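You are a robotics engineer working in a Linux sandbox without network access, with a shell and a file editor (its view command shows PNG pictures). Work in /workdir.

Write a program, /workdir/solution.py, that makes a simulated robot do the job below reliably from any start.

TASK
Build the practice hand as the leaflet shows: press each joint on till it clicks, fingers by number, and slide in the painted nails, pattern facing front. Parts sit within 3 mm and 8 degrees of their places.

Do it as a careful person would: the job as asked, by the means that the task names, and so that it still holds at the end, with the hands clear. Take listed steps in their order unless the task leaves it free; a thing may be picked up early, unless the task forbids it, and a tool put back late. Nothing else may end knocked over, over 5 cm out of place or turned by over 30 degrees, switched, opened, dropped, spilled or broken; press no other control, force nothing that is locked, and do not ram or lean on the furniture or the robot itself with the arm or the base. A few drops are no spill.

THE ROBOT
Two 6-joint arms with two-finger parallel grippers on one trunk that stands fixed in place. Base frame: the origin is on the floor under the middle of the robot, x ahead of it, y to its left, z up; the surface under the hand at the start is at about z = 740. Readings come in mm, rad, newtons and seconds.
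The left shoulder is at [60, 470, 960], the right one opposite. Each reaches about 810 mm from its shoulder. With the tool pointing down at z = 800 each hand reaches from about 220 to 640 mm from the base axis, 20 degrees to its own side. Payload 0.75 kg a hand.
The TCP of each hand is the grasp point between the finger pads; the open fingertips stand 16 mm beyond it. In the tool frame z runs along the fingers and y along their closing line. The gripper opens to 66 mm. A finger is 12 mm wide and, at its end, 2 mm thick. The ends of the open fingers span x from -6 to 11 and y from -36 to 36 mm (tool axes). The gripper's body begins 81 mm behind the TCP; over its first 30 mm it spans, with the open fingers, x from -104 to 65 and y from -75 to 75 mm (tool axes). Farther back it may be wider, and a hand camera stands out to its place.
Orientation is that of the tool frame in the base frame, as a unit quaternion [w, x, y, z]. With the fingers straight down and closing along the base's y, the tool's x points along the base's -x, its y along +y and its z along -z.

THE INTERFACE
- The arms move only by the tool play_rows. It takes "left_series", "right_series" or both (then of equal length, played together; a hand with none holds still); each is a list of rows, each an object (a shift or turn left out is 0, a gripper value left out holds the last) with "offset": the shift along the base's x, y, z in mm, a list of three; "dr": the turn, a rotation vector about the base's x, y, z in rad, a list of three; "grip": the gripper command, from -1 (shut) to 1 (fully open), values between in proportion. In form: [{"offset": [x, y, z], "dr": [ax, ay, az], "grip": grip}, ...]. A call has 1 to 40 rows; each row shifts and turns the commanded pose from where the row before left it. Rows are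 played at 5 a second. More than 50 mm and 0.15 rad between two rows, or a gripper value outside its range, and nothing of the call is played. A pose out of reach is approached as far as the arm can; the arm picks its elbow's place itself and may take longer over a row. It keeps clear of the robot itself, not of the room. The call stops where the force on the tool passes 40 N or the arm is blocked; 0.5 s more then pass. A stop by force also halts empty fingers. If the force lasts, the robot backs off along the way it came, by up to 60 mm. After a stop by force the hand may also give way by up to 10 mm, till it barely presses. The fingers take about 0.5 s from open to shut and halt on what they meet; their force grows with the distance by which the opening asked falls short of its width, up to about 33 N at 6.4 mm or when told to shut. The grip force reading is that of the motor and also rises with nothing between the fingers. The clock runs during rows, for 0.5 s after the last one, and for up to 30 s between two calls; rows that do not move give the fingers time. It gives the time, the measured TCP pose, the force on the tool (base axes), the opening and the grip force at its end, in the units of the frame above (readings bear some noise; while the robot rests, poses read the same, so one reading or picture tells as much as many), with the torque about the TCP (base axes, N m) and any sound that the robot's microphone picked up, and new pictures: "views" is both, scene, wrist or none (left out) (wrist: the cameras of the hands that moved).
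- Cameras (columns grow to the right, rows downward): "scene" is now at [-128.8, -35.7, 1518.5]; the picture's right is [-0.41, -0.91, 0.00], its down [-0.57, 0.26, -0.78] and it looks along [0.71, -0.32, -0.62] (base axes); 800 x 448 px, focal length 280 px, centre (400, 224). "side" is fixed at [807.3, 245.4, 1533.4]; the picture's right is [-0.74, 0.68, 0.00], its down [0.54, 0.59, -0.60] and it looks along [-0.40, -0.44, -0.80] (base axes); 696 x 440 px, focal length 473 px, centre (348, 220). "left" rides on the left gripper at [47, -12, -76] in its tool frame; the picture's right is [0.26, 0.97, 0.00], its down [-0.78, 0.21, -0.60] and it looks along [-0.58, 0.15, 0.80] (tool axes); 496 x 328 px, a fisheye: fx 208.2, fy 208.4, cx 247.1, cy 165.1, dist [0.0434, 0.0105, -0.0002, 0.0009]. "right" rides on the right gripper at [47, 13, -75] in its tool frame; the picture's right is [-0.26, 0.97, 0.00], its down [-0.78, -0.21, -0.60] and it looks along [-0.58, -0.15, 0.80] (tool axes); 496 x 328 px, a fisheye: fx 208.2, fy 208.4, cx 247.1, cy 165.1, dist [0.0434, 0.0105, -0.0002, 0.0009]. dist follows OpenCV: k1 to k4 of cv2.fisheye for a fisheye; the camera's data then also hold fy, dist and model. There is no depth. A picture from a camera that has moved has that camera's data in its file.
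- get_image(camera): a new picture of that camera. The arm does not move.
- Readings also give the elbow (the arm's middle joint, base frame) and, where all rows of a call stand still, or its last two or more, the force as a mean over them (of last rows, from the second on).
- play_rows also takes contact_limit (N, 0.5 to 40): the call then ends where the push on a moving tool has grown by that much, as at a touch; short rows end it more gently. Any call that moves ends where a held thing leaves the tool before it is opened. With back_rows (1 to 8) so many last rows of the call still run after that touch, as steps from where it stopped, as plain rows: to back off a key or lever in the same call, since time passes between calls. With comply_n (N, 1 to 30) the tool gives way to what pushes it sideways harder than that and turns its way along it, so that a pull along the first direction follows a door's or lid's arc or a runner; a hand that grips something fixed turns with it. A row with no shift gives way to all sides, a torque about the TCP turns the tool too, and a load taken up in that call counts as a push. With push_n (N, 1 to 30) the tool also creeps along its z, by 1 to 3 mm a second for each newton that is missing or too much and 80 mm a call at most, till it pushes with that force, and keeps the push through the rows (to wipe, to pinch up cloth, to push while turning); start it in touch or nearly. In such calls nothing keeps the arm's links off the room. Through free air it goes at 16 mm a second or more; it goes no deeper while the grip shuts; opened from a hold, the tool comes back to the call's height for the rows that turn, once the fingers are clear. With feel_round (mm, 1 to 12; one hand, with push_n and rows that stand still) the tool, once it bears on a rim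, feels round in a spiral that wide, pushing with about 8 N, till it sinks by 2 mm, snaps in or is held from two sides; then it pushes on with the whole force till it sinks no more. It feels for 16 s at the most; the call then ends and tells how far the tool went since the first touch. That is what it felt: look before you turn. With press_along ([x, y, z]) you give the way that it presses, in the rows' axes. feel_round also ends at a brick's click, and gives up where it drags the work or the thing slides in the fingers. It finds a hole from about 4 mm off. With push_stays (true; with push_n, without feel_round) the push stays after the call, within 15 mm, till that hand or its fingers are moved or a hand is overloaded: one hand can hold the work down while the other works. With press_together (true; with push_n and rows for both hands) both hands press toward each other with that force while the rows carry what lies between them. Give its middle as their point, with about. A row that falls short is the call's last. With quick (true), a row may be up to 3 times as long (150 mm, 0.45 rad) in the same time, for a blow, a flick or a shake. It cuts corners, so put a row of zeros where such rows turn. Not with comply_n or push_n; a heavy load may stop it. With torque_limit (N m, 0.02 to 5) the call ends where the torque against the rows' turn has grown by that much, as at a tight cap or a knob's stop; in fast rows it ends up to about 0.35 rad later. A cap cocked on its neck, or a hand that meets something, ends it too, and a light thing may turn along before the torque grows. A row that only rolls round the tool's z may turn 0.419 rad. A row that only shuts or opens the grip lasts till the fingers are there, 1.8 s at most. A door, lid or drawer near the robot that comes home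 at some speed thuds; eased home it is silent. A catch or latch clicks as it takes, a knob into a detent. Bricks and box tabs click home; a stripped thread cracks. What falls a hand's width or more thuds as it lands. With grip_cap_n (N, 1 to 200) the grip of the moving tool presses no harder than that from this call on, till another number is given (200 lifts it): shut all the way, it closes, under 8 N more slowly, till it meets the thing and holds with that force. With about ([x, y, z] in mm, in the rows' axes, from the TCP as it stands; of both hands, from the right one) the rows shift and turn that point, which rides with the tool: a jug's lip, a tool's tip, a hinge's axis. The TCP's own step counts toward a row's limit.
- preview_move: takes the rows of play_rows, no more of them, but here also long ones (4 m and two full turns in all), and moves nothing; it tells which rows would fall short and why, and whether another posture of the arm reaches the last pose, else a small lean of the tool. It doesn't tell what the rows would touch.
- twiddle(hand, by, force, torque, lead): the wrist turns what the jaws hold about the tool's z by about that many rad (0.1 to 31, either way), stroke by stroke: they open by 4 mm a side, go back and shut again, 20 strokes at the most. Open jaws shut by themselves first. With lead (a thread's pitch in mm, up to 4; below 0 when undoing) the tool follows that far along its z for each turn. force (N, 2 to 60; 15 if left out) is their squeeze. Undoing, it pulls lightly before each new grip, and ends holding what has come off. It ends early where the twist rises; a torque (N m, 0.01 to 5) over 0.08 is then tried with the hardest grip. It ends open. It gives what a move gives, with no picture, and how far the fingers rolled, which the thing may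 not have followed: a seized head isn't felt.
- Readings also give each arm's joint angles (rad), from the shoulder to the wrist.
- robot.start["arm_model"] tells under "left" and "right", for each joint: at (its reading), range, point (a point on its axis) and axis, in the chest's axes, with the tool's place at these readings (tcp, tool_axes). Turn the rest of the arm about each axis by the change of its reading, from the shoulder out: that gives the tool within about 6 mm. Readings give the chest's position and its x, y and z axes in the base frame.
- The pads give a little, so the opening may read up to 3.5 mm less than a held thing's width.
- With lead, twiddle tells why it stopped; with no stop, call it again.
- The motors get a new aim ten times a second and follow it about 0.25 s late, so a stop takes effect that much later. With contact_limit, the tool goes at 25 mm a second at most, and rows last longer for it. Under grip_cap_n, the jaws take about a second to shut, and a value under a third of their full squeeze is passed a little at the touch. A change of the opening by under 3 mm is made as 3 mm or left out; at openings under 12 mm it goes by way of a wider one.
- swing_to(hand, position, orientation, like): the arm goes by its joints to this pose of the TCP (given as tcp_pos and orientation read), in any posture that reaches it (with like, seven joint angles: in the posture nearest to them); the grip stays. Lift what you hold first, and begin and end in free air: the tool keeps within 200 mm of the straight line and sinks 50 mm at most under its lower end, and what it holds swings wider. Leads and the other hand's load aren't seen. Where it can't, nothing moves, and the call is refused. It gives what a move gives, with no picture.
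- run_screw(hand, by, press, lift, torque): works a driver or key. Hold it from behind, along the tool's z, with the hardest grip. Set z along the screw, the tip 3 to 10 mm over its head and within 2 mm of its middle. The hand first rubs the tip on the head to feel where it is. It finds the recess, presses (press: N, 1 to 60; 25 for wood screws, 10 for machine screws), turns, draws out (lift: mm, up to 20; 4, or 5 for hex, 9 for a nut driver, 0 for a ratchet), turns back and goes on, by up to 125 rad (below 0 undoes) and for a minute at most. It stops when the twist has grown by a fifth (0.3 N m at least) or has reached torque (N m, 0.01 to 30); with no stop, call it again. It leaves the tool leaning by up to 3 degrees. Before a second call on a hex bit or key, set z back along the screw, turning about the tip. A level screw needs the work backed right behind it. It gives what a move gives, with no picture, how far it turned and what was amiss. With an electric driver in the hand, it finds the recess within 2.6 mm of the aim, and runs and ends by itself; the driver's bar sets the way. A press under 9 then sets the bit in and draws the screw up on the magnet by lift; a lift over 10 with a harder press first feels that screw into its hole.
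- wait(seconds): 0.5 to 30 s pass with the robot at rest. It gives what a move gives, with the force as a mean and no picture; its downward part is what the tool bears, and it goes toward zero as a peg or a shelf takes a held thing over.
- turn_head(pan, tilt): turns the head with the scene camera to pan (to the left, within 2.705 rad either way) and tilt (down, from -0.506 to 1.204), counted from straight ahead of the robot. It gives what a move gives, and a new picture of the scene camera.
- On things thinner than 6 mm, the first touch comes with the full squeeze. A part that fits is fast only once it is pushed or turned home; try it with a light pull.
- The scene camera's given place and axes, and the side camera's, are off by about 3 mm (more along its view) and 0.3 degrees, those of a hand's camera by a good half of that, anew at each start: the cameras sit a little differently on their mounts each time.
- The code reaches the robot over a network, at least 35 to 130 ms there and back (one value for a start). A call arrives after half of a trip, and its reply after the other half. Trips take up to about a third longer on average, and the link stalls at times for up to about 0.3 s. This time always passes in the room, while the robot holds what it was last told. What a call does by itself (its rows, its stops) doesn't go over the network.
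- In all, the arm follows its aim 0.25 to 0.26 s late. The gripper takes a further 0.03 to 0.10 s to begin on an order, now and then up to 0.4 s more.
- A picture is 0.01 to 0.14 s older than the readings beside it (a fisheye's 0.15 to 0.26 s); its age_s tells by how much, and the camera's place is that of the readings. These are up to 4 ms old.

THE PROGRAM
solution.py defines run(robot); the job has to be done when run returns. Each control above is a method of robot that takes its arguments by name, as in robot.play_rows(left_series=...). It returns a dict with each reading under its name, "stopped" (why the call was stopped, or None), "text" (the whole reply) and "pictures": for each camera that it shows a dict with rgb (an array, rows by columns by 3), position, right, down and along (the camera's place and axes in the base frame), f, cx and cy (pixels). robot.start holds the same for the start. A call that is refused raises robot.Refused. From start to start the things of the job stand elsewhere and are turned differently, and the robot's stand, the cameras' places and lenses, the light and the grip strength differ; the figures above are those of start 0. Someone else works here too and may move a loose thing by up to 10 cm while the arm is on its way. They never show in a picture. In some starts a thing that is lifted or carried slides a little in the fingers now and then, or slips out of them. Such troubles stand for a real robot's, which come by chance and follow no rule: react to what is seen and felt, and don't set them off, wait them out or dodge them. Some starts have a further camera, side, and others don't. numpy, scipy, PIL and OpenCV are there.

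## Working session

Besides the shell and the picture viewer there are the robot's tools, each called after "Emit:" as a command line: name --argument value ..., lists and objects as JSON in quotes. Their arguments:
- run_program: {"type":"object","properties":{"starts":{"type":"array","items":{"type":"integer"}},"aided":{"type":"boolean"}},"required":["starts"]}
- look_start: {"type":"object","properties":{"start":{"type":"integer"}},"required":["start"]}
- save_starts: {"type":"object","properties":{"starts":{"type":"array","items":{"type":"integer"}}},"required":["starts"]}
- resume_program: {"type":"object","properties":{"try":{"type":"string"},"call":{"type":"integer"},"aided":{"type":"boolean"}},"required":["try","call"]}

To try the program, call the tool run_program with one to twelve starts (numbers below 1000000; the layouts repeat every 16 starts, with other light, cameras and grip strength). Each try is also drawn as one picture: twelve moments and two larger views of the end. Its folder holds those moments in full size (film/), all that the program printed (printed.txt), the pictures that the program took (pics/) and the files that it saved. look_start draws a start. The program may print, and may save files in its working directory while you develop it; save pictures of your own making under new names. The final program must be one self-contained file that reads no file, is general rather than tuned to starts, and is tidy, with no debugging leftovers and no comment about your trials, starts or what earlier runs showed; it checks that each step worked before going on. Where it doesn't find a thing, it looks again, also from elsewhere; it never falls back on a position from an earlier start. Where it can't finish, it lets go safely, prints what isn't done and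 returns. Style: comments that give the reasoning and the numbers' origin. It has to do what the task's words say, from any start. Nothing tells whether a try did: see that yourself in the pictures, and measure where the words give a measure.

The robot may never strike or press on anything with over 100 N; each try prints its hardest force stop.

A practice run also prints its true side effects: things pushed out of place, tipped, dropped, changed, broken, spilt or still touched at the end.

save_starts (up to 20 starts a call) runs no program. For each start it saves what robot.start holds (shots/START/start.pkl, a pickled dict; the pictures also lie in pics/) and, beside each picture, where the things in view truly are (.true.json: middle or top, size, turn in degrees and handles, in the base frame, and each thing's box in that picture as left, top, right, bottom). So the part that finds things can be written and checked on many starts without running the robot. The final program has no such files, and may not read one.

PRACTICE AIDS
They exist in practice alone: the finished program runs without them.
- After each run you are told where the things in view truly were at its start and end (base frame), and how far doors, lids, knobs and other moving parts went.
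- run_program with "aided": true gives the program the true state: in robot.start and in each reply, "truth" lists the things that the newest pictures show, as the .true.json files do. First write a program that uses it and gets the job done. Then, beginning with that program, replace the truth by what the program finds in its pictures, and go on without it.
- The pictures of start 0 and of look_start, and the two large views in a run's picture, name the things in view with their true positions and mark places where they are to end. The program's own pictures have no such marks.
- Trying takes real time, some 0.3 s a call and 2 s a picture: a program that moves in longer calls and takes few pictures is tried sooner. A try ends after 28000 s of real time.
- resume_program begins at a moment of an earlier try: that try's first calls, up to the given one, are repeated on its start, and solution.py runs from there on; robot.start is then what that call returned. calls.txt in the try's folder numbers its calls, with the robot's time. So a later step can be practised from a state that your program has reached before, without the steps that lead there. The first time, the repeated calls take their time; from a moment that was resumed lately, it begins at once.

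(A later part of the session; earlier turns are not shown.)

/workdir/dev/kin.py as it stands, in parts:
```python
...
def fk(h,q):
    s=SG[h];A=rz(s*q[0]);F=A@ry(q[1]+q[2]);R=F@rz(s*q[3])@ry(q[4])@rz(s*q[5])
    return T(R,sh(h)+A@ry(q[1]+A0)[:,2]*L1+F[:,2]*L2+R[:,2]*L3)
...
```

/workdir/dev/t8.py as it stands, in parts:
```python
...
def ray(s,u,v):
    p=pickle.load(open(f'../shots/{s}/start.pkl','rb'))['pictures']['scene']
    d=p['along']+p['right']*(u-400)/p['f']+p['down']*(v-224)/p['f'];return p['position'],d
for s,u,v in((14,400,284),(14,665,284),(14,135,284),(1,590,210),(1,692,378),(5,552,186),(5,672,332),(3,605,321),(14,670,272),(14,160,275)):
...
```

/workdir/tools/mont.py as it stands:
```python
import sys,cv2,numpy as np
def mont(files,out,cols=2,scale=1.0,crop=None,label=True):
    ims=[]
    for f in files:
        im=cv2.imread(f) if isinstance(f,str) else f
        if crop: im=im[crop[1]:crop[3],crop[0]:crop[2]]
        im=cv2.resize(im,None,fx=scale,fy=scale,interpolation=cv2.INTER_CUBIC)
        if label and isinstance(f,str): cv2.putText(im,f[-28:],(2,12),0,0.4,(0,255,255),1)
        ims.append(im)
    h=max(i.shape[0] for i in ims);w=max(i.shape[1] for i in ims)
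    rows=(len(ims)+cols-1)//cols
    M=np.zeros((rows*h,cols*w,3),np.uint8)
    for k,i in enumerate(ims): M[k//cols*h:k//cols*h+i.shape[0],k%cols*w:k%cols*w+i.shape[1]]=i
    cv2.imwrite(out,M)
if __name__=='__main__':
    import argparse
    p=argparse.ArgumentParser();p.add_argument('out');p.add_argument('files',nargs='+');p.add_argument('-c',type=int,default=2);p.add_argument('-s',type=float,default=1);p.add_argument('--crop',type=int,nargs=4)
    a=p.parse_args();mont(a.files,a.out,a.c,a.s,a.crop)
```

```bash
mkdir -p /workdir/src; cd /workdir/src; cat > a_math.py <<'E'
import itertools

import cv2
import numpy as np
from scipy.spatial.transform import Rotation

# ---------------------------------------------------------------- poses
# A pose is a 4 x 4 matrix in mm; the helpers also take stacks of them.

X, Y, Z = 0, 1, 2
UP = np.array([0., 0., 1.])
rad = np.radians
norm = np.linalg.norm


def turn(axis, angle):
    angle = np.asarray(angle, float)
    pose = np.zeros(angle.shape + (4, 4))
    i, j = (axis + 1) % 3, (axis + 2) % 3
    pose[..., 3, 3] = pose[..., axis, axis] = 1
    pose[..., i, i] = pose[..., j, j] = np.cos(angle)
    pose[..., j, i] = np.sin(angle)
    pose[..., i, j] = -np.sin(angle)
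    return pose


def shift(x=0., y=0., z=0.):
    place = np.stack(np.broadcast_arrays(x, y, z), -1)
    pose = np.tile(np.eye(4), place.shape[:-1] + (1, 1))
    pose[..., :3, 3] = place
    return pose


def inv(pose):
    back = pose.copy()
    back[..., :3, :3] = np.swapaxes(pose[..., :3, :3], -1, -2)
    back[..., :3, 3:] = -back[..., :3, :3] @ pose[..., :3, 3:]
    return back


def apply(pose, points):
    return np.asarray(points) @ pose[:3, :3].T + pose[:3, 3]


def unit(vectors):
    return vectors / (norm(vectors, axis=-1, keepdims=True) + 1e-12)


def twist(six):
    """The pose made of a shift and a rotation vector."""
    pose = shift(*six[:3])
    pose[:3, :3] = Rotation.from_rotvec(six[3:]).as_matrix()
    return pose


def untwist(pose):
    return np.concatenate([pose[..., :3, 3], Rotation.from_matrix(pose[..., :3, :3]).as_rotvec()], -1)


def step_between(a, b):
    """Shift and turn from pose a to pose b, in the axes that both are given in."""
    return np.r_[b[:3, 3] - a[:3, 3], untwist(b @ inv(a))[3:]]


def stepped(pose, six):
    moved = twist(np.r_[0, 0, 0, six[3:]]) @ pose
    moved[:3, 3] = pose[:3, 3] + six[:3]
    return moved


def leaning(azimuth, tilt, roll=0.):
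    """Tool turned from straight down by tilt toward azimuth; at roll 0 its camera is on the low side."""
    return turn(Z, rad(azimuth)) @ turn(Y, np.pi - rad(tilt)) @ turn(Z, rad(roll))


def grid(*axes):
    """All combinations of the given values, one flat array for each axis."""
    return [a.ravel() for a in np.meshgrid(*axes, indexing='ij')]


# ---------------------------------------------------------------- kinematics
# Link lengths and limits are those of robot.start["arm_model"]; the left arm
# is the right one with joints 1, 4 and 6 counted the other way round.

SIDE = {'right': 1, 'left': -1}
UPPER_ARM, FOREARM, HAND, ELBOW_KINK = 305.9, 300.0, 199.6, 0.1957
# Limits for planning: joint 3 stops 0.3 rad short of a straight elbow and joint 5
# 0.3 rad short of a straight wrist, where rows could flip the posture.
LOWEST = np.array([-1.5, -1.5, ELBOW_KINK + 0.3, -2.4, 0.3, -2.85])
HIGHEST = np.array([2.2, 1.19, 2.8, 2.4, 2.1, 2.85])


def shoulder(hand):
    return np.array([60., -470. * SIDE[hand], 960.])


def links(hand, q):
    """Poses of shoulder, elbow, wrist and tool for joint angles q."""
    q = np.moveaxis(np.asarray(q, float), -1, 0)
    side = SIDE[hand]
    base = shift(*shoulder(hand)) @ turn(Z, side * q[0])
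    elbow = base @ turn(Y, q[1] + ELBOW_KINK) @ shift(z=UPPER_ARM)
    wrist = elbow @ turn(Y, q[2] - ELBOW_KINK) @ shift(z=FOREARM) @ turn(Z, side * q[3])
    return base, elbow, wrist, wrist @ turn(Y, q[4]) @ turn(Z, side * q[5]) @ shift(z=HAND)


def forward(hand, q):
    return links(hand, q)[3]


def inverse(hand, pose):
    """Joint angles with the elbow up and the wrist bent; out of reach gives a straight elbow."""
    side = SIDE[hand]
    wrist = pose[..., :3, 3] - HAND * pose[..., :3, 2] - shoulder(hand)
    span = norm(wrist, axis=-1)
    azimuth = np.arctan2(wrist[..., Y], wrist[..., X])
    pitch = np.arccos(wrist[..., Z] / span)

    def corner(near, far):
        return np.arccos(np.clip((near ** 2 + span ** 2 - far ** 2) / (2 * near * span), -1, 1))

    upper, lower = pitch - corner(UPPER_ARM, FOREARM), pitch + corner(FOREARM, UPPER_ARM)
    rest = turn(Y, -lower) @ turn(Z, -azimuth) @ pose
    return np.stack([side * azimuth, upper - ELBOW_KINK, lower - upper + ELBOW_KINK,
                     side * np.arctan2(rest[..., 1, 2], rest[..., 0, 2]),
                     np.arccos(np.clip(rest[..., 2, 2], -1, 1)),
                     side * np.arctan2(rest[..., 2, 1], -rest[..., 2, 0])], -1)


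def spare(q):
    """How far (rad) the nearest joint is from its planning limit."""
    return np.minimum(q - LOWEST, HIGHEST - q).min(-1)


def jacobian(hand, q, point=(0, 0, 0)):
    """Shift and turn, in base axes, of a point of the tool for each joint."""
    base, elbow, wrist, tool = links(hand, q)
    side = SIDE[hand]
    axes = np.array([side * UP, base[:3, Y], base[:3, Y], side * wrist[:3, Z], wrist[:3, Y], side * tool[:3, Z]])
    pivots = np.array([m[:3, 3] for m in (base, base, elbow, wrist, wrist, wrist)])
    return np.c_[np.cross(axes, apply(tool, point) - pivots), axes].T
E
cat > b_shapes.py <<'E'


# ---------------------------------------------------------------- shapes

# Typical colours of the surfaces. They only decide which colour difference marks an edge.
PAINT = {'skin': (200, 150, 118), 'white': (205, 203, 200), 'board': (72, 84, 92), 'table': (145, 145, 150),
         'black': (55, 53, 55), 'steel': (105, 108, 112), 'green': (110, 150, 110), 'hole': (30, 25, 22),
         'robot': (32, 32, 33), 'room': (170, 168, 168), 'grey': (165, 167, 170), 'orange': (190, 80, 45),
         'blue': (75, 135, 185), 'pink': (190, 85, 135), 'purple': (90, 45, 135)}
INK = {name: i for i, name in enumerate(PAINT)}


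class Solid:
    """A convex solid lofted through rings of equally many points."""

    def __init__(self, rings, paint, ends=(True, True), drawn=True):
        rings = np.array(rings, float)
        self.rings, self.paint, self.drawn = rings, INK[paint], drawn
        self.points = rings.reshape(-1, 3)
        self.middle = (self.points.min(0) + self.points.max(0)) / 2
        self.radius = norm(self.points - self.middle, axis=1).max()
        ahead = np.roll(rings, -1, 1)
        caps = [np.cross(rings[i] - rings[i].mean(0), ahead[i] - rings[i].mean(0)).sum(0) for i in (0, -1)]
        normals = unit(np.vstack([np.cross(ahead[1:] - rings[:-1], rings[1:] - ahead[:-1]).reshape(-1, 3),
                                  -caps[0], caps[1]]))
        self.normals = normals * np.sign(normals[-1] @ (rings[-1].mean(0) - rings[0].mean(0)))
        self.offsets = (self.points @ self.normals.T).max(0)
        # An edge is two points and the two faces that meet there. An end that
        # merges into another solid has no rim.
        corner = np.arange(len(self.points)).reshape(rings.shape[:2])
        face = corner[:-1]
        cap = np.full((1, rings.shape[1]), face.size)
        around = np.stack([corner, np.roll(corner, -1, 1), np.vstack([cap, face]), np.vstack([face, cap + 1])], -1)
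        along = np.stack([corner[:-1], corner[1:], np.roll(face, 1, 1), face], -1)
        around = around[(0 if ends[0] else 1):(None if ends[1] else -1)]
        self.edges = np.vstack([around.reshape(-1, 4), along.reshape(-1, 4)])

    def outline(self, eye):
        """The edges between a face that looks at the eye and one that looks away."""
        facing = self.normals @ eye > self.offsets
        return self.edges[(facing[self.edges[:, 2]] != facing[self.edges[:, 3]]) & self.drawn, :2]

    def hit(self, eye, rays):
        """How far each ray goes till it enters the solid."""
        depth = np.full(len(rays), np.inf)
        to_middle = self.middle - eye
        ahead = rays @ to_middle
        near = np.nonzero((to_middle @ to_middle - ahead ** 2 < self.radius ** 2) & (ahead > -self.radius))[0]
        if len(near):
            slope = rays[near] @ self.normals.T
            entering = slope <= -1e-9
            cut = (self.offsets - self.normals @ eye) / np.where(entering, slope, np.maximum(slope, 1e-9))
            first, last = np.where(entering, cut, -np.inf).max(1), np.where(entering, np.inf, cut).min(1)
            depth[near] = np.where((first < last) & (first > 0), first, np.inf)
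        return depth

    def distance(self, points):
        """A lower bound of each point's distance; below 0 inside."""
        return (points @ self.normals.T - self.offsets).max(-1)

    def cloud(self, pitch):
        """Points on the surface, about pitch apart."""
        rings = np.concatenate([self.rings[:1].mean(1, keepdims=True) + 0 * self.rings[:1], self.rings,
                                self.rings[-1:].mean(1, keepdims=True) + 0 * self.rings[:1]])
        for _ in range(2):
            rings = np.concatenate([np.linspace(a, b, int(norm(b - a, axis=1).max() / pitch) + 2)
                                    for a, b in zip(rings, rings[1:])])
            rings = np.swapaxes(np.concatenate([rings, rings[:, :1]], 1), 0, 1)
        points = rings.reshape(-1, 3)
        return points[np.unique(np.round(points / pitch), axis=0, return_index=True)[1]]


class Mark:
    """A patch of another colour on a surface; its corners go anticlockwise, seen from outside."""

    def __init__(self, points, normal, inner, outer):
        self.points = np.array(points, float)
        self.normal = np.broadcast_to(np.array(normal, float), self.points.shape)
        self.inner, self.outer = INK[inner], INK[outer]
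        corner = np.arange(len(self.points))
        self.edges = np.c_[corner, np.roll(corner, -1)]

    def outline(self, eye):
        return self.edges[(unit(eye - self.points) * self.normal).sum(1) > 0.25]


class Frame:
    """Something with a pose in its parent's axes and, mostly, shapes."""

    def __init__(self, pose, parent=None, shapes=()):
        self.pose, self.parent, self.shapes = pose, parent, list(shapes)
        self.solids = [shape for shape in self.shapes if isinstance(shape, Solid)]

    def world(self):
        return self.pose if self.parent is None else self.parent.world() @ self.pose

    def chain(self):
        return [self] + (self.parent.chain() if self.parent else [])

    def attach(self, parent):
        """Rides with another parent from now on, without moving."""
        pose = self.world()
        self.pose, self.parent = (pose if parent is None else inv(parent.world()) @ pose), parent


def oval(width, depth, z, power=2., x=0., count=24):
    angle = (np.arange(count) + 0.5) * 2 * np.pi / count
    ring = np.c_[np.cos(angle), np.sin(angle)]
    # The corners stand out a little, so that the polygon is as wide as the oval on average.
    ring = np.sign(ring) * np.abs(ring) ** (2 / power) * [width / 2, depth / 2] / np.cos(np.pi / count) ** 0.66
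    return np.c_[ring + [x, 0], np.full(count, z)]


def dovetail(front, back, depth, z, x=0., y=0., inset=0.):
    """The keyed cross-section of all pegs and holes: wide side to the front."""
    a, b, d = front / 2 - 1.3 * inset, back / 2 - 0.75 * inset, depth / 2 - inset
    return np.array([[-a, -d, z], [a, -d, z], [b, d, z], [-b, d, z]]) + [x, y, 0]


def oblong(x0, x1, y0, y1, z):
    return [[x0, y0, z], [x1, y0, z], [x1, y1, z], [x0, y1, z]]


def block(x0, x1, y0, y1, z0, z1, paint, drawn=True):
    return Solid([oblong(x0, x1, y0, y1, z0), oblong(x0, x1, y0, y1, z1)], paint, drawn=drawn)


# The kit. Each part's origin is the middle of its foot, with z up and y to the back.
# The sizes are those of the product, measured in close pictures of its parts.
COLOUR = {1: 'grey', 2: 'orange', 3: 'blue', 4: 'pink', 5: 'purple'}    # of label and nail, from the leaflet
FINGER_LENGTH = {1: 27.5, 2: 43.5, 3: 52.5, 4: 47.5, 5: 34.5}           # without the peg
PALM_SEAT = {1: (-73., 0., 52.4), **{n: ((n - 3.5) * 25.5, 0., 85.4) for n in (2, 3, 4, 5)}}
PEG_HEIGHT, BOARD_THICKNESS = 9.5, 8.
HOLDERS = [(110. + 40 * k, y, 0.) for y in (-68., -5.) for k in range(5)]
RACK_SLOTS = [(110. + 40 * k, 62., 2.) for k in range(5)]


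def peg(x, z):
    return Solid([dovetail(9, 5, 6.4, z + up, x, 0, inset) for up, inset in ((0, 0), (7.6, 0), (PEG_HEIGHT, 1))], 'white')


def board_shapes():
    holders = [Solid([dovetail(9, 4.1, 6, z, x, y, inset) for z, inset in ((0, 0), (7, 1))], 'white')
               for x, y, _ in HOLDERS]
    return [block(-900, 900, -500, 600, -30, -BOARD_THICKNESS, 'table', drawn=False),
            block(-300, 300, -105, 105, -BOARD_THICKNESS, 0, 'board'),
            block(93.2, 287, 52, 73, 0, 11.6, 'white')] + holders


def stand_shapes():
    return [Solid([oval(d, d, z, count=48) for d, z in ((114.7, 0), (114.7, 15.5), (110.7, 16.4))], 'black'),
            Solid([dovetail(23.4, 13, 11, z, inset=inset) for z, inset in ((16.4, 0), (58, 0), (60, 1.5))], 'steel')]


def cuff_shapes():
    rings = [oval(57.4 - inset, 41.6 - inset, z, 2.27, count=36) for z, inset in ((0, 2), (1.75, 0), (20.25, 0), (22, 2))]
    return [Solid(rings, 'green'), Mark(dovetail(25.4, 16.5, 12.9, 22), UP, 'hole', 'green')]


def label(x, y, z, radius, n, bend=1e4):
    """The numbered dot on a front that curves back with the radius bend."""
    angle = np.arange(20) * np.pi / 10
    round_by = radius * np.cos(angle) / bend
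    points = np.c_[x + bend * np.sin(round_by), y + bend * (1 - np.cos(round_by)), z + radius * np.sin(angle)]
    return Mark(points, np.c_[np.sin(round_by), -np.cos(round_by), 0 * angle], COLOUR[n] if n > 1 else 'white', 'skin')


def palm_shapes():
    rings = [oval(*ring, count=32) for ring in (
        (53.9, 36.7, 0, 2), (56.3, 38, 11.4, 2), (91, 31.7, 41.3, 3.6), (100.8, 27.2, 62.4, 4.4),
        (102.9, 24.4, 82, 4.4), (99.6, 21.2, 85.4, 4.4))]
    ball = [oval(31.9, 29.1, 21.8, x=-33.9), oval(22.2, 19.7, 38.4, x=-67.6), oval(20.2, 19.7, 52.4, x=-73)]
    return ([Solid(rings[1:], 'skin', ends=(False, True)), Solid(rings[:2], 'skin', ends=(True, False)),
             Solid(ball, 'skin', ends=(False, True)), label(-61.9, -13.6, 38.7, 5.8, 1)]
            + [peg(x, z) for x, _, z in PALM_SEAT.values()]
            + [label(PALM_SEAT[n][0], -14, 74.9, 5.8, n) for n in (2, 3, 4, 5)])


def finger_shapes(n):
    length = FINGER_LENGTH[n]
    return [Solid([oval(18.3, 17.1, 0, 2.2), oval(17.9, 16.7, length, 2.2)], 'skin'), peg(0, length),
            label(0, -8.55, 0.53 * length, 6.2, n, bend=9.)]


def tip_shapes():
    def behind_bed(width, depth, y, z):
        """The part of an oval that lies behind the nail bed, which is flat at y = -2."""
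        start = -np.arcsin(((2 + y) / (depth / 2)) ** (2.7 / 2))
        angle = np.linspace(start, np.pi - start, 15)
        ring = np.c_[np.cos(angle), np.sin(angle)]
        return np.c_[np.sign(ring) * np.abs(ring) ** (2 / 2.7) * [width / 2, depth / 2] + [0, y], np.full(15, z)]

    return [Solid([oval(*ring, 2.7) for ring in ((17.2, 16.2, 0), (18.8, 17.35, 11), (18.9, 17.2, 23.9))], 'skin'),
            Solid([behind_bed(*ring) for ring in ((18.9, 17.2, 0, 23.9), (17.5, 16.3, 0, 29), (14.6, 12.9, 0.3, 33),
                                                  (9.3, 7, 0.6, 35.5))], 'skin', ends=(False, True))]


def nail_shapes(n):
    return [Solid([[[-w / 2, 0.9, z], [-w / 4, -0.6, z], [w / 4, -0.6, z], [w / 2, 0.9, z]]
                   for w, z in ((12, 0), (10.5, 38))], COLOUR[n])]


def jaw_shapes(side):
    rings = [oblong(x0, x1, 0, side * thick, z) for z, x0, x1, thick in ((-62, -32, 30, 34), (-30, -20, 21, 22), (17, -7, 12, 4))]
    return [Solid(rings, 'robot', drawn=False)]
E
cat > c_vision.py <<'E'


# ---------------------------------------------------------------- fitting shapes to pictures

def edge_probes():
    """For each pair of paints, the mix of R, G and B that rises from the second to the first.

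    Hue is used where it differs, as shadows leave it alone. Where neither hue nor
    brightness differs much, the edge's sign is open and it counts for little.
    """
    colours = np.array(list(PAINT.values()), float)
    bright = colours.mean(1)
    hue = colours / bright[:, None]
    by_hue = hue[:, None] - hue[None]
    by_light = np.log(bright[:, None] / bright[None])
    coloured = norm(by_hue, axis=2) > 0.25
    vague = ~coloured & (np.abs(by_light) <= 0.4)
    return np.where(coloured[..., None], unit(by_hue), np.where(vague, 1, np.sign(by_light))[..., None] / 3), vague


PROBE, VAGUE = edge_probes()
GAMMA = 1.4    # undoes enough of the tone curve that bright things measure no wider than they are


def camera_pose(picture):
    u, _, v = np.linalg.svd(np.c_[picture['right'], picture['down'], picture['along']])
    pose = shift(*picture['position'])
    pose[:3, :3] = u @ v
    return pose


class View:
    """A picture, the frame of its camera and the bodies that are expected in it."""

    def __init__(self, picture, frame, bodies):
        self.image = picture['rgb'].astype(np.float32)
        self.frame, self.bodies = frame, list(bodies)
        self.focal = np.array([picture['f'], picture.get('fy', picture['f'])])
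        self.centre = np.array([picture['cx'], picture['cy']])
        self.fisheye = picture.get('dist')

    def bend(self, angle):
        return np.polyval(np.r_[self.fisheye[::-1], 1], angle ** 2)

    def project(self, points):
        """Pixels of points that are given in the camera's axes."""
        if self.fisheye is None:
            return self.centre + self.focal * points[:, :2] / np.maximum(points[:, 2:], 1)
        aside = np.hypot(points[:, X], points[:, Y]) + 1e-9
        angle = np.arctan2(aside, points[:, Z])
        return self.centre + self.focal * points[:, :2] * (angle * self.bend(angle) / aside)[:, None]

    def pixels(self, points):
        return self.project(apply(inv(self.frame.world()), points))

    def rays(self, pixels):
        flat = (pixels - self.centre) / self.focal
        if self.fisheye is None:
            return unit(np.c_[flat, np.ones(len(flat))])
        angle = radius = norm(flat, axis=1) + 1e-9
        for _ in range(6):
            angle = radius / self.bend(angle)
        return np.c_[flat * (np.sin(angle) / radius)[:, None], np.cos(angle)]

    def inside(self, pixels, margin=4):
        within = ((pixels > margin) & (pixels < np.array(self.image.shape[1::-1]) - 1 - margin)).all(1)
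        # The fisheye's picture is black outside a circle of 235 px.
        return within if self.fisheye is None else within & (norm(pixels - self.centre, axis=1) < 235 - margin)

    def cast(self, rays, bodies=None):
        """Depth, paint and body number of what each ray meets first."""
        camera = self.frame.world()
        depth, paint, owner = np.full(len(rays), 1e4), np.full(len(rays), INK['room']), np.full(len(rays), -1)
        for number, body in enumerate(self.bodies if bodies is None else bodies):
            local = inv(body.world()) @ camera
            turned = rays @ local[:3, :3].T
            for solid in body.solids:
                reach = solid.hit(local[:3, 3], turned)
                nearer = reach < depth
                depth[nearer], paint[nearer], owner[nearer] = reach[nearer], solid.paint, number
        return depth, paint, owner

    def outline(self, bodies, gap=3.):
        """Points some px apart on the visible edges of bodies, with normals and the paints on both sides."""
        found = []
        for number, body in enumerate(bodies):
            seen = inv(self.frame.world()) @ body.world()
            eye = inv(seen)[:3, 3]
            for shape in body.shapes:
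                edges = shape.outline(eye)
                if not len(edges):
                    continue
                start, end = shape.points[edges[:, 0]], shape.points[edges[:, 1]]
                length = self.focal[0] * np.arccos(np.clip((unit(start - eye) * unit(end - eye)).sum(1), -1, 1))
                length = np.minimum(length, np.sqrt(60 * length))    # long straight edges need few points
                run = np.r_[0, np.cumsum(length)]
                pitch = np.clip(run[-1] / 16, 1, gap)
                at = np.arange(pitch / 2, run[-1], pitch)
                edge = np.searchsorted(run, at) - 1
                local = start[edge] + (end - start)[edge] * ((at - run[edge]) / length[edge])[:, None]
                paints = (shape.inner, shape.outer) if isinstance(shape, Mark) else (-1, -1)
                found.append((local, apply(seen, local), unit((end - start)[edge]) @ seen[:3, :3].T,
                              np.tile([number, self.bodies.index(body), *paints], (len(at), 1))))
        if not found:
            return None
        local, point, tangent, tag = map(np.concatenate, zip(*found))
        keep = self.inside(self.project(point)) & (point[:, Z] > 10)
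        local, point, tangent, tag = local[keep], point[keep], tangent[keep], tag[keep]
        pixel, distance = self.project(point), norm(point, axis=1)
        normal = unit(self.project(point + 0.01 * tangent) - pixel)[:, ::-1] * [1, -1]
        rays = np.vstack([unit(point), self.rays(pixel + 1.2 * normal), self.rays(pixel - 1.2 * normal)])
        depth, paint, owner = (a.reshape(3, -1) for a in self.cast(rays))
        mark = tag[:, 2] >= 0
        inner, outer = np.where(mark, tag[:, 2], paint[1]), np.where(mark, tag[:, 3], paint[2])
        keep = depth[0] > distance - np.where(mark, 1.5, 0.3)
        # Leave out what grazes something in front, and edges between equal paints.
        in_front = (owner[1:] != tag[:, 1]) & (depth[1:] < distance - 6)
        keep &= ~(in_front & (paint[1:] != INK['table']) & (paint[1:] != INK['board'])).any(0)
        keep &= (inner != outer) | (np.abs(depth[1] - depth[2]) > 12) & (inner == INK['skin'])
        if not keep.any():
            return None
        return {'local': local[keep], 'pixel': pixel[keep], 'normal': normal[keep], 'body': tag[keep, 0],
                'probe': PROBE[inner, outer][keep], 'vague': VAGUE[inner, outer][keep]}

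    def find_edges(self, outline, reach):
        """Offset along each normal (px) of the best edge within reach, and how much it counts."""
        offsets = np.arange(-reach - 1.5, reach + 1.6, 0.5)
        normal = outline['normal'][:, None]
        across = outline['pixel'][:, None] + normal * offsets[:, None]
        colour = sum(cv2.remap(self.image, (across + k * normal[..., ::-1] * [1, -1]).astype(np.float32), None,
                               cv2.INTER_CUBIC, borderMode=cv2.BORDER_REPLICATE) for k in (-1, 0, 1)) / 3
        level = np.maximum(colour.mean((1, 2)), 1)[:, None]
        colour = np.maximum(colour, 1) ** GAMMA
        signal = (colour * outline['probe'][:, None]).sum(2) / colour.mean((1, 2))[:, None]
        slope = (signal[:, 4:] + signal[:, 3:-1] - signal[:, 1:-3] - signal[:, :-4]) / (2 * GAMMA) * level / (level + 25)
        slope = np.where(outline['vague'][:, None], np.abs(slope), slope)
        middle, offsets = slope[:, 1:-1], offsets[3:-3]
        peak = (middle >= slope[:, :-2]) & (middle > slope[:, 2:])
        score = peak * np.minimum(middle, 0.15 + 0.2 * middle) * np.exp(-0.5 * (offsets / reach) ** 2)
        best = score.argmax(1)
        before, top, after = (slope[np.arange(len(best)), best + k] for k in range(3))
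        weight = np.clip((top - 0.025) / 0.06, 0, 1) * (score.max(1) > 0) * np.where(outline['vague'], 0.3, 1)
        offset = offsets[best] + 0.25 * (before - after) / np.minimum(before - 2 * top + after, -1e-9)
        return np.where(weight > 0, offset, 0), weight

    def best_shift(self, outline, reach):
        """The shift of the whole outline (px) that lays it on the most edges."""
        stride = 2 if reach > 12 else 1
        image = cv2.GaussianBlur(self.image, (0, 0), 0.6 + 0.6 * stride)
        level = cv2.blur(image.mean(2), (7, 7))[..., None] + 25
        slopes = np.dstack([cv2.Sobel(image, cv2.CV_32F, *d) / level for d in ((1, 0), (0, 1))]) * (1 + stride) / 6
        slopes = np.pad(slopes, ((reach, reach), (reach, reach), (0, 0)))
        steps = np.arange(-reach, reach + 1, stride)
        votes = np.zeros((len(steps), len(steps)))
        sure = ~outline['vague']
        for (u, v), normal, probe in zip(np.round(outline['pixel'][sure]).astype(int), outline['normal'][sure],
                                         outline['probe'][sure]):
            window = slopes[v:v + 2 * reach + 1:stride, u:u + 2 * reach + 1:stride]
            votes += np.clip(window @ np.outer(normal, probe).ravel(), -0.05, 0.12)
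        votes -= 0.1 * max(votes.max(), 1e-6) * (steps ** 2 + steps[:, None] ** 2) / reach ** 2
        row, column = np.unravel_index(votes.argmax(), votes.shape)
        return steps[[column, row]]

    def equations(self, outline, bodies, goal, frames):
        """How far each outline point is from its goal (px), and how that changes with each frame's pose."""
        camera = self.frame.world()
        placed = np.array([body.world() for body in bodies])[outline['body']]
        world = np.einsum('nij,nj->ni', placed[:, :3, :3], outline['local']) + placed[:, :3, 3]
        point = apply(inv(camera), world)
        pixel, normal = self.project(point), outline['normal']
        slope = np.stack([((self.project(point + 0.01 * e) - pixel) * normal).sum(1) / 0.01 for e in np.eye(3)], 1)
        slope = slope @ camera[:3, :3].T
        columns = []
        for frame in frames:
            sign = np.array([(frame in body.chain()) - (frame in self.frame.chain()) for body in bodies])
            pose = frame.world()
            columns.append(np.c_[slope @ pose[:3, :3], np.cross(world - pose[:3, 3], slope) @ pose[:3, :3]]
                           * sign[outline['body'], None])
        return np.hstack(columns), ((goal - pixel) * normal).sum(1)


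def spread(mm, degrees):
    """Inverse covariance of a pose that is known to so many mm and degrees (one number or one for each axis)."""
    return np.diag(1 / np.r_[np.broadcast_to(mm, 3), rad(np.broadcast_to(degrees, 3))] ** 2)


class Fit:
    """Moves frames till the outlines of bodies lie on the edges in the views.

    free gives each frame that may move the inverse covariance of its present pose.
    """

    def __init__(self, views, bodies, free, reaches=(5, 3, 2), search=0):
        self.frames, self.bodies = list(free), list(bodies)
        before = [frame.pose.copy() for frame in self.frames]
        self.prior = np.zeros((6 * len(free),) * 2)
        for i, frame in enumerate(self.frames):
            self.prior[6 * i:6 * i + 6, 6 * i:6 * i + 6] = free[frame]
        for stage, reach in enumerate(reaches):
            matches = []
            for view in views:
                outline = view.outline(self.bodies)
                if outline:
                    if search and not stage:
                        outline['pixel'] += view.best_shift(outline, search)
                    offset, weight = view.find_edges(outline, reach)
                    matches.append((view, outline, outline['pixel'] + outline['normal'] * offset[:, None], weight))
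            for k in range(5):
                self.normal = self.prior.copy()
                pull = -self.prior @ np.concatenate([untwist(inv(b) @ f.pose) for b, f in zip(before, self.frames)])
                scale = max(0.45, 0.3 * reach * 0.7 ** k)    # px; wider misses count less and less
                self.hits, self.tried = np.zeros((2, len(self.bodies)))
                for view, outline, goal, weight in matches:
                    slopes, miss = view.equations(outline, self.bodies, goal, self.frames)
                    trust = weight / (2 * scale) ** 2 / (1 + (miss / scale) ** 2 * bool(k or stage))
                    self.normal += (slopes.T * trust) @ slopes
                    pull += slopes.T @ (trust * miss)
                    sure = ~outline['vague']
                    np.add.at(self.tried, outline['body'], sure)
                    np.add.at(self.hits, outline['body'], sure & (weight > 0) & (np.abs(miss) < 0.9))
                for frame, six in zip(self.frames, np.linalg.solve(self.normal, pull).reshape(-1, 6)):
                    frame.pose = frame.pose @ twist(six)

    def share(self, body=None):
        """The part of a body's outline (or of all) that lies on edges."""
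        pick = slice(None) if body is None else self.bodies.index(body)
        return np.sum(self.hits[pick]) / max(np.sum(self.tried[pick]), 1)

    def covariance(self, frame):
        i = 6 * self.frames.index(frame)
        return np.linalg.inv(self.normal)[i:i + 6, i:i + 6]
E
cat > d_arm.py <<'E'


# ---------------------------------------------------------------- one arm

OPEN = 66.
# Dead band of each joint (rad): how far its aim has to turn back before it follows.
# These are two thirds of the measured bands, since too much would overshoot.
BAND = np.array([8, 22, 7, 4, 3, 3]) / 1000
# What the calibration may find: joint offsets, sag of joints 2, 3 and 5, the
# shoulder's shift and turn, and the camera's shift and turn on its mount.
TOLERANCES = np.r_[0.03, 0.03, 0.03, 0.08, 0.04, 0.04, 0.015, 0.015, 0.015, 6, 6, 6, 0.008, 0.008, 0.002,
                   1.5, 1.5, 1.5, 0.004, 0.004, 0.004]


class Arm:
    """Moves an arm in true coordinates, which its camera teaches it."""

    def __init__(self, robot, hand):
        self.robot, self.hand = robot, hand
        self.slack = BAND / 2             # where each aim stands in its dead band
        self.errors = np.zeros(len(TOLERANCES))
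        self.sightings = []
        self.correction = np.eye(4)       # what the last picture showed beyond the calibration
        self.tool = Frame(np.eye(4))
        self.camera = Frame(np.eye(4), self.tool)
        self.jaws = [Frame(np.eye(4), self.tool, jaw_shapes(side)) for side in (1, -1)]
        self.sounds = ''
        self.take(robot.start)
        self.mount = inv(self.read) @ camera_pose(robot.start['pictures'][hand])
        self.camera.pose = self.mount

    def take(self, reply):
        """Takes over the readings of a reply."""
        w, x, y, z = reply[self.hand + '_orientation']
        self.read = shift(*reply[self.hand + '_tcp_pos'])
        self.read[:3, :3] = Rotation.from_quat([x, y, z, w]).as_matrix()
        self.q = np.delete(reply[self.hand + '_joint angles'], 2)
        self.width = reply[self.hand + '_gripper_width']
        self.force = np.array(reply[self.hand + '_wrist_force'])
        self.reply = reply
        self.tool.pose = self.correction @ self.modelled(self.q, self.read, self.errors)
        for jaw, side in zip(self.jaws, (1, -1)):
            jaw.pose = shift(y=side * self.width / 2)

    # Calibration

    def joint_errors(self, q, errors):
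        """True minus read joint angles; the sag follows each link's lever."""
        upper, lower = np.sin(q[..., 1] + ELBOW_KINK), np.sin(q[..., 1] + q[..., 2])
        wrist = np.sin(q[..., 1] + q[..., 2] + q[..., 4] * np.cos(q[..., 3]))
        none = 0 * upper
        return errors[:6] + np.stack([none, errors[6] * (upper + 0.6 * lower - 1.3), errors[7] * (lower - 0.9), none,
                                      errors[8] * (wrist - 0.5), none], -1)

    def base_error(self, errors):
        at = shift(*shoulder(self.hand))
        return at @ twist(errors[9:15]) @ inv(at)

    def modelled(self, q, read, errors):
        true = forward(self.hand, q + self.joint_errors(q, errors))
        return self.base_error(errors) @ true @ inv(forward(self.hand, q)) @ read

    def pose_at(self, q):
        """The true pose of the tool at these joint readings."""
        return self.base_error(self.errors) @ forward(self.hand, q + self.joint_errors(q, self.errors))

    def joints_for(self, pose):
        """The joint readings at which the tool truly has this pose."""
        true = inverse(self.hand, inv(self.base_error(self.errors)) @ pose)
        q = true - self.joint_errors(true, self.errors)
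        q[..., 2] = np.where(true[..., 2] < ELBOW_KINK + 0.2, 0, q[..., 2])    # out of reach stays so
        return q

    def learn(self, information):
        """Adds the pose in which a picture showed the camera to the calibration."""
        seen = self.camera.world()
        # The calibration leaves about 0.5 mm and 0.2 degrees, however sharp a picture is.
        floor = np.linalg.inv(spread(0.5, 0.2))
        weight = np.linalg.cholesky(np.linalg.inv(np.linalg.inv(information) + floor)).T
        self.sightings = [s for s in self.sightings if norm(s[0] - self.q) > 0.15][-60:]
        self.sightings.append((self.q, self.read, inv(seen @ inv(self.camera.pose)), self.camera.pose, weight))
        q, read, back, mount, weights = map(np.array, zip(*self.sightings))

        def misses(errors):
            off = back @ self.modelled(q, read, errors) @ self.mount @ twist(errors[15:]) @ inv(mount)
            return np.einsum('nij,nj->ni', weights, untwist(off))

        for _ in range(3 if len(q) < 10 else 1):
            miss = misses(self.errors)
            slopes = np.stack([(misses(self.errors + 0.01 * e) - miss) / 0.01 for e in np.diag(TOLERANCES)], -1)
            trust = 1 / (1 + (miss ** 2).sum(1) / 30 * (len(q) > 4))
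            normal = np.einsum('nia,n,nib->ab', slopes, trust, slopes) + np.eye(len(TOLERANCES))
            pull = np.einsum('nia,n,ni->a', slopes, trust, miss) + self.errors / TOLERANCES
            self.errors = self.errors - TOLERANCES * np.linalg.solve(normal, pull)
        self.uncertainty = np.linalg.inv(normal)
        self.camera.pose = self.mount @ twist(self.errors[15:])
        self.tool.pose = seen @ inv(self.camera.pose)
        self.correction = self.tool.pose @ inv(self.modelled(self.q, self.read, self.errors))

    # Motion

    def play(self, steps, **options):
        """Plays rows (shift and turn, then perhaps a grip); tells whether all of them ran."""
        rows = [{'offset': np.round(s[:3], 3).tolist(), 'dr': np.round(s[3:], 5).tolist()} for s in steps]
        if 'opening' in options:
            rows[0]['grip'] = float(np.clip(2 * options.pop('opening') / OPEN - 1, -1, 1))
        for first in range(0, len(rows), 40):
            reply = self.robot.play_rows(**{self.hand + '_series': rows[first:first + 40]}, **options)
            self.take(reply)
            self.sounds += ' '.join(line for line in reply['text'].lower().split('\n') if 'sound' in line or 'hear' in line)
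            if reply['stopped'] or 'out of reach' in reply['text']:
                self.slack = BAND / 2
                return False
        return True

    def follow(self, path, pace=1., **options):
        """Goes along straight lines in joint space through the given joint angles."""
        aim = self.q + self.slack - BAND / 2
        aims, now = [aim], self.q
        for q in path:
            take_up = np.clip(6 * (q - now), -self.slack, BAND - self.slack)
            self.slack = self.slack + take_up
            aims += [aims[-1] + take_up + 0.02 * (q - now), q + self.slack - BAND / 2]
            now = q
        fine = np.concatenate([np.linspace(a, b, 30)[:-1] for a, b in zip(aims, aims[1:])] + [aims[-1:]])
        poses = forward(self.hand, fine)
        # A row may be 50 mm and 0.15 rad long; the joints, too, are kept to small steps.
        cost = np.max([norm(np.diff(poses[:, :3, 3], axis=0), axis=1) / 44,
                       norm(untwist(poses[1:] @ inv(poses[:-1]))[:, 3:], axis=1) / 0.13,
                       np.abs(np.diff(fine, axis=0)).max(1) / 0.16], 0) / pace
        run = np.r_[0, np.cumsum(cost + 1e-9)]
        # The first and last rows are half as long, to start and stop softly.
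        count = int(run[-1]) + 2
        at = np.r_[0, (np.arange(count - 1) + 0.5) / (count - 1), 1] * run[-1]
        poses = forward(self.hand, np.stack([np.interp(at, run, column) for column in fine.T], 1))
        return self.play([step_between(a, b) for a, b in zip(poses, poses[1:])], **options)

    def line_to(self, pose):
        """Joint angles along a straight line from the tool to a true pose."""
        step = step_between(self.tool.pose, pose)
        count = int(max(norm(step[:3]) / 15, norm(step[3:]) / 0.1)) + 1
        path = self.joints_for(np.array([stepped(self.tool.pose, step * k / count) for k in range(count + 1)]))
        return path[1:] - path[0] + self.q

    def glide(self, pose, pace=0.5, **options):
        return self.follow(self.line_to(pose), pace, **options)

    def nudge(self, by, point=(0, 0, 0), rate=6., **options):
        """Shifts a point of the tool, allowing for the joints' dead bands.

        The aim isn't turned for this: turns come out some 5 mrad off, shifts don't.
        """
        slopes = jacobian(self.hand, self.q, point)
        joints_per_mm = np.linalg.inv(slopes)[:, :3]
        step = np.array(by, float)
        for _ in range(400):
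            asked = joints_per_mm @ step
            step += 0.3 * (by - slopes[:3] @ (asked - np.clip(asked, -self.slack, BAND - self.slack)))
        before, count = self.q, int(norm(step) / rate) + 1
        done = self.play([np.r_[step / count, 0, 0, 0]] * count, **options)
        if done:
            self.slack = np.clip(self.slack + joints_per_mm @ step - (self.q - before), 0, BAND)
        return done

    def settle(self, point, place, within=0.5, height=2., tries=6):
        """Nudges a point of the tool to a true place; its height may be off by more."""
        for _ in range(tries):
            miss = place - apply(self.tool.pose, point)
            if norm(miss[:2]) < within and abs(miss[Z]) < height:
                return True
            miss[Z] -= np.clip(miss[Z], 0, 0.7 * height)    # going up again costs joint 2 its whole dead band
            self.nudge(miss, point)
        return False

    def grip(self, opening, **options):
        return self.play(np.zeros((2, 6)), opening=opening, **options)

    def picture(self):
        """A picture at rest: the fisheye's are up to 0.26 s old, so the arm first stands still for a row."""
        self.play(np.zeros((1, 6)), views='wrist')
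        return self.reply['pictures'][self.hand]
E
cat > /workdir/dev/build.py <<'E'
import glob,sys
def source(): return ''.join(open(f).read() for f in sorted(glob.glob('/workdir/src/[a-z]_*.py')))
if __name__=='__main__':
    open('/workdir/dev/sol.py','w').write(source())
E
cat > /workdir/dev/dbg.py <<'E'
import sys,pickle,time,json,os,glob
sys.path.insert(0,'/workdir/dev');sys.path.insert(0,'/workdir/tools')
from sol import *
import sol
from mont import mont
np.set_printoptions(precision=2,suppress=True,linewidth=220)
class Spy:
    def __init__(s,robot): s._r=robot;s.start=robot.start;s.Refused=robot.Refused;s.n=0;s.log=[];s.truth=None;s.t=0
    def __getattr__(s,k):
        if k.startswith('__'): raise AttributeError(k)
        def f(**kw):
            t=time.time();r=getattr(s._r,k)(**kw);s.n+=1;s.t+=time.time()-t
            ex=[l for l in r['text'].split('\n') if l and not l.startswith(('left_','right_','time_s','chest','head','left joints','right joints','truth'))]
            ex=[l[:260] for l in ex if not l.startswith('pictures')]
            if ex or r.get('stopped'): print(f'   [{s.n}] TEXT',ex,r.get('stopped') or '')
            if r.get('truth'): s.truth=r['truth']
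            s.log.append((s.n,k,kw,{a:b for a,b in r.items() if a!='pictures'}));return r
        return f
def draw(view,bodies,scale=2,box=None,gap=3.):
    im=cv2.resize((255*(view.image[:,:,::-1]/255)**.8).astype(np.uint8),None,fx=scale,fy=scale,interpolation=cv2.INTER_CUBIC)
    S=view.outline(bodies,gap) if bodies else None
    if S:
        off,w=view.find_edges(S,2)
        for u,o,ww in zip(S['pixel'],off,w):
            col=(0,255,0) if abs(o)<.6 and ww>0 else (0,0,255) if ww>0 else (255,100,0)
            cv2.circle(im,tuple(np.round(((u+.5)*scale-.5)*4).astype(int)),3 if scale<4 else 5,col,-1,cv2.LINE_AA,2)
    if box is not None:
        p=int(200*scale);im=np.pad(im,((p,p),(p,p),(0,0)));b=[int(x*scale)+p for x in box];im=im[b[1]:b[3],b[0]:b[2]]
    return np.ascontiguousarray(im[::-1,::-1]) if view.fisheye is not None else im
def truth_of(start):
    th={}
    for f in glob.glob(f'/workdir/shots/{start%16}/pics/*.true.json'):
        for t in json.load(open(f))['things']: th[(t['name'],tuple(t['centre']))]=t
    return list(th.values())
def pic_file(path):
    p=json.load(open(path[:-4]+'.json'));p={k:(np.array(v) if isinstance(v,list) else v) for k,v in p.items()};p['rgb']=cv2.imread(path)[:,:,::-1].copy();return p
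E
cd /workdir/dev; python build.py; python - <<'E'
from dbg import *
import kin
q=np.array([.5,.6,1.2,.4,.9,-.7])
for h in SIDE:
    print(np.abs(forward(h,q)-kin.fk(h,q)).max(),np.abs(inverse(h,forward(h,q))-q).max())
    J=jacobian(h,q);print(np.abs(J-np.array([step_between(forward(h,q),forward(h,q+1e-6*e))/1e-6 for e in np.eye(6)]).T).max())
print([len(s.cloud(4)) for s in palm_shapes()+tip_shapes()+nail_shapes(1) if isinstance(s,Solid)])
E
cat /workdir/runs/005_start9/pics/181_right.json
```

```text
2.2737367544323206e-13 3.3306690738754696e-16
0.0002628566600257898
2.2737367544323206e-13 3.3306690738754696e-16
0.0002628566600257898
[1248, 314, 288, 23, 30, 29, 29, 30, 126, 45, 35]
{"position": [367.6, -174.1, 975.8], "right": [-0.1105, 0.9908, 0.0788], "down": [0.5853, 0.0008, 0.8108], "along": [0.8032, 0.1357, -0.58], "f": 208.2, "cx": 247.1, "cy": 165.1, "fy": 208.4, "dist": [0.0434, 0.0105, -0.0002, 0.0009], "model": "fisheye", "age_s": 0.221}
```

```bash
cd /workdir; cat > dev/exp.py <<'E'
from dbg import *
def upright(x,y,z,yaw=-90): return shift(x,y,z)@turn(Z,rad(yaw))
def aimed(arm,point,dist,az,tilt,roll=0):
    R=leaning(az,tilt,roll);d=unit(np.array([-.3,-.12*SIDE[arm.hand],.95]))
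    return shift(*(np.array(point)-apply(R,arm.mount[:3,3]+dist*d)))@R
class W:
    def __init__(s,robot,start=4):
        s.arms={h:Arm(robot,h) for h in SIDE};s.R,s.L=s.arms['right'],s.arms['left']
        y=-98 if start%16==0 else -48
        s.board=Frame(upright(543,y,748),None,board_shapes());s.stand=Frame(shift(),s.board,stand_shapes());s.parts=[];s.k=0
    def bodies(s): return [s.board,s.stand]+s.parts
    def view(s,arm): return View(arm.picture(),arm.camera,s.bodies()+[j for a in s.arms.values() for j in a.jaws])
    def look(s,arm,free={},tag='',save=False,only=None):
        v=s.view(arm);n=len(arm.sightings);before=arm.tool.pose.copy();t=time.time()
        B=only or s.bodies()
        if n==0:
            best=None
            for d4,d6 in((0,0),(.07,0),(-.07,0),(0,.07),(0,-.07),(.07,-.07),(-.07,.07)):
                arm.tool.pose=arm.pose_at(arm.q+[0,0,0,d4,0,d6])
                f=Fit([v],[s.board,s.stand],{arm.tool:spread(12,4)},(10,6,4,2),30)
                if best is None or f.hits.sum()>best[0].hits.sum(): best=f,arm.tool.pose
                if f.share()>.75: break
            f,arm.tool.pose=best
        elif n<6: f=Fit([v],B,{arm.tool:spread(6,2),**free},(8,5,3,2),16)
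        else: f=Fit([v],B,{arm.tool:spread(1.5,.5),**free},(4,3,2),0)
        d=step_between(before,arm.tool.pose)
        print(tag,arm.hand,'share %.2f n %d'%(f.share(),f.tried.sum()),'dmm',d[:3],'ddeg',np.degrees(d[3:]),'sd',np.sqrt(np.diag(f.covariance(arm.tool)))[:3],'%.2fs'%(time.time()-t))
        if f.share()>.5: arm.learn(np.linalg.inv(f.covariance(arm.tool)))
        else: arm.tool.pose=before
        if save: s.k+=1;cv2.imwrite(f'ov{s.k:02d}_{tag}.png',draw(v,s.bodies()))
        return v,f
    def go(s,arm,M,**kw):
        q=arm.joints_for(M)
        if spare(q)<0: print('LIMIT',q);return False
        return arm.follow([q],**kw)
    def save(s,robot,name='state'):
        for a in s.arms.values(): a.robot=None
        pickle.dump(s,open(name+'.pkl','wb'));print('saved',name,'at call',robot.n)
        for a in s.arms.values(): a.robot=robot
        pickle.dump(robot.log,open('log.pkl','wb'))
def load(robot,path):
    s=pickle.load(open('/workdir/runs/'+path,'rb'))
    for a in s.arms.values(): a.robot=robot
    return s
def tour(w,arm):
    s=SIDE[arm.hand]
    for x,y,dist,az,tilt,roll in((520,-150,260,10,5,0),(530,-120,240,60,25,0),(540,-250,220,-20,15,0),(520,-200,230,100,25,0),(560,-200,220,30,35,0),(500,-260,230,20,10,-120),(530,-60,230,30,40,0),(520,-220,220,60,10,100)):
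        if s<0: y=-y-110
        w.go(arm,aimed(arm,(x,y,750),dist,az*s,tilt,roll*s));w.look(arm,tag='cal')
    print(arm.errors/TOLERANCES)
E
cat > solution.py <<'E'
import sys; sys.path.insert(0,'/workdir/dev')
from exp import *
def run(robot):
    robot=Spy(robot);w=W(robot);R,L=w.R,w.L;t0=time.time()
    w.go(L,shift(300,350,1000)@leaning(-20,0));tour(w,R)
    w.go(R,shift(300,-400,1000)@leaning(20,0));tour(w,L)
    w.go(L,aimed(L,(420,-130,900),190,-65,45));w.look(L)
    G=[]
    for az,tilt,roll,g in((25,0,0,66),(70,0,0,66),(115,0,0,66),(160,0,0,66),(-20,0,0,66),(-65,0,0,66),(-65,0,0,0),(115,25,0,66),(115,25,0,0),(115,25,-90,0),(115,25,-90,66),(115,25,-45,30)):
        if not w.go(R,shift(420,-130,870)@leaning(az,tilt,roll),opening=g): continue
        R.grip(g);w.look(R);v,f=w.look(L)
        G.append(dict(pic=L.reply['pictures']['left'],cam=inv(R.tool.pose)@L.camera.world(),width=R.width,own=R.reply['pictures']['right'],mount=R.camera.pose,lmount=L.camera.pose,lw=L.width))
    pickle.dump(G,open('grip.pkl','wb'))
    w.go(L,shift(300,350,1000)@leaning(-20,0))
    w.go(R,shift(400,-150,860)@leaning(20,35),opening=0)
    w.save(robot);print('time',time.time()-t0,'in calls',robot.t)
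    R.glide(shift(400,-150,775)@leaning(20,35));w.look(R)
    R.nudge([0,0,-40],contact_limit=5);print('touch',R.tool.pose[:3,3],R.force,R.q)
    for F in(5,10,20,30):
        for k in range(2):
            R.play(np.zeros((15,6)),push_n=F,press_along=[0,0,-1],push_stays=True);print(F,R.tool.pose[:3,3],R.force,R.reply['right_wrist_torque'],np.round(R.q,3),R.reply['time_s'])
    R.play([np.r_[0,0,20,0,0,0]]*3);print(R.tool.pose[:3,3],R.force)
    pickle.dump(robot.log,open('log.pkl','wb'))
E
```

```text
(no output)
```

Emit:
run_program --starts '[4]' --aided true

```text
start 4: the program ran to its end; ended at 151 s after 84 calls; force stops 4, the hardest at 54 N; side effects: none; picture: runs/011_start4/film.png
truly, at the start (base frame, mm): wrist cuff middle [499.0, 63.0, 759.0], turned 16.0 degrees; painted nail middle [605.0, -238.0, 769.0], turned -90.0 degrees; painted nail middle [605.0, -318.0, 769.0], turned -90.0 degrees; painted nail middle [605.0, -198.0, 769.0], turned -90.0 degrees; painted nail middle [605.0, -158.0, 769.0], turned -90.0 degrees; painted nail middle [605.0, -278.0, 769.0], turned -90.0 degrees; practice palm middle [588.0, 138.0, 795.0], turned -90.0 degrees; practice thumb middle [377.0, -273.0, 748.0], turned -173.0 degrees; practice fingertip middle [538.0, -158.0, 766.0], turned -90.0 degrees; practice finger middle [475.0, -158.0, 774.0], turned -90.0 degrees; practice fingertip middle [573.0, -209.0, 757.0], turned -146.0 degrees; practice finger middle [457.0, -321.0, 756.0], turned -19.0 degrees; practice fingertip middle [538.0, -238.0, 766.0], turned -90.0 degrees; practice finger middle [475.0, -198.0, 776.0], turned -90.0 degrees; practice fingertip middle [678.0, -248.0, 749.0], turned 14.0 degrees; practice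 finger middle [475.0, -238.0, 770.0], turned -90.0 degrees
truly, at the end (base frame, mm): wrist cuff middle [499.0, 63.0, 759.0], turned 16.0 degrees; painted nail middle [605.0, -238.0, 769.0], turned -90.0 degrees; painted nail middle [605.0, -318.0, 769.0], turned -90.0 degrees; painted nail middle [605.0, -198.0, 769.0], turned -90.0 degrees; painted nail middle [605.0, -158.0, 769.0], turned -90.0 degrees; painted nail middle [605.0, -278.0, 769.0], turned -90.0 degrees; practice palm middle [588.0, 138.0, 795.0], turned -90.0 degrees; practice thumb middle [377.0, -273.0, 748.0], turned -173.0 degrees; practice fingertip middle [538.0, -158.0, 766.0], turned -90.0 degrees; practice finger middle [475.0, -158.0, 774.0], turned -90.0 degrees; practice fingertip middle [573.0, -209.0, 757.0], turned -146.0 degrees; practice finger middle [457.0, -321.0, 756.0], turned -19.0 degrees; practice fingertip middle [538.0, -238.0, 766.0], turned -90.0 degrees; practice finger middle [475.0, -198.0, 776.0], turned -90.0 degrees; practice fingertip middle [678.0, -248.0, 749.0], turned 14.0 degrees; practice finger middle [475.0, -238.0, 770.0], turned -90.0 degrees
27  2.03] 133.2
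   [77] TEXT ['stops so far: 1'] 
5 [ 395.33 -148.24  756.85] [1.3 0.2 2.2] [-0.03, -0.06, -0.05] [ 0.88  0.56  2.05 -1.56  0.27  2.02] 136.8
   [78] TEXT ['stops so far: 1'] 
10 [ 395.53 -147.61  756.65] [-10.7  -9.   18.8] [-0.13, 0.24, 0.02] [ 0.88  0.56  2.06 -1.62  0.27  2.09] 140.4
   [79] TEXT ['stops so far: 1'] 
10 [ 395.43 -147.65  756.73] [-3.  -3.1  8.7] [0.02, -0.04, 0.01] [ 0.88  0.56  2.06 -1.61  0.27  2.08] 144.0
   [80] TEXT ['stops so far: 2, the hardest at 42 N', 'stopped in row 5 (right hand): the force on the tool passed its limit at 42 N (the readings are from after the stop); the commanded pose is now the measured one'] stopped in row 5 (right hand): the force on the tool passed its limit at 42 N (the readings are from after the stop); the commanded pose is now the measured one
20 [ 394.18 -144.2   757.42] [-0.4  0.5  0.5] [0.04, 0.03, 0.05] [ 0.89  0.56  2.06 -1.67  0.27  2.15] 145.3
   [81] TEXT ['stops so far: 3, the hardest at 45 N', 'stopped in row 5 (right hand): the force on the tool passed its limit at 45 N (the readings are from after the stop); the commanded pose is now the measured one'] stopped in row 5 (right hand): the force on the tool passed its limit at 45 N (the readings are from after the stop); the commanded pose is now the measured one
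20 [ 395.44 -143.28  757.04] [-3.7 -2.7  5.1] [-0.02, 0.08, 0.01] [ 0.89  0.56  2.07 -1.79  0.29  2.28] 146.9
   [82] TEXT ['stops so far: 4, the hardest at 54 N', 'stopped in row 5 (right hand): the force on the tool passed its limit at 54 N (the readings are from after the stop); the commanded pose is now the measured one'] stopped in row 5 (right hand): the force on the tool passed its limit at 54 N (the readings are from after the stop); the commanded pose is now the measured one
30 [ 395.44 -141.76  756.99] [-2.  -1.1  1.6] [0.02, 0.0, 0.0] [ 0.9   0.57  2.08 -1.88  0.31  2.38] 148.3
   [83] TEXT ['stops so far: 5, the hardest at 54 N', 'stopped in row 4 (right hand): the force on the tool passed its limit at 53 N (the readings are from after the stop); the commanded pose is now the measured one'] stopped in row 4 (right hand): the force on the tool passed its limit at 53 N (the readings are from after the stop); the commanded pose is now the measured one
30 [ 395.53 -139.33  757.  ] [-0.3  0.5 -0.4] [0.01, -0.07, -0.04] [ 0.9   0.57  2.08 -1.94  0.33  2.46] 149.6
   [84] TEXT ['stops so far: 5, the hardest at 54 N'] 
[ 396.06 -139.9   810.93] [ 2.9  2.8 -3.2]
```

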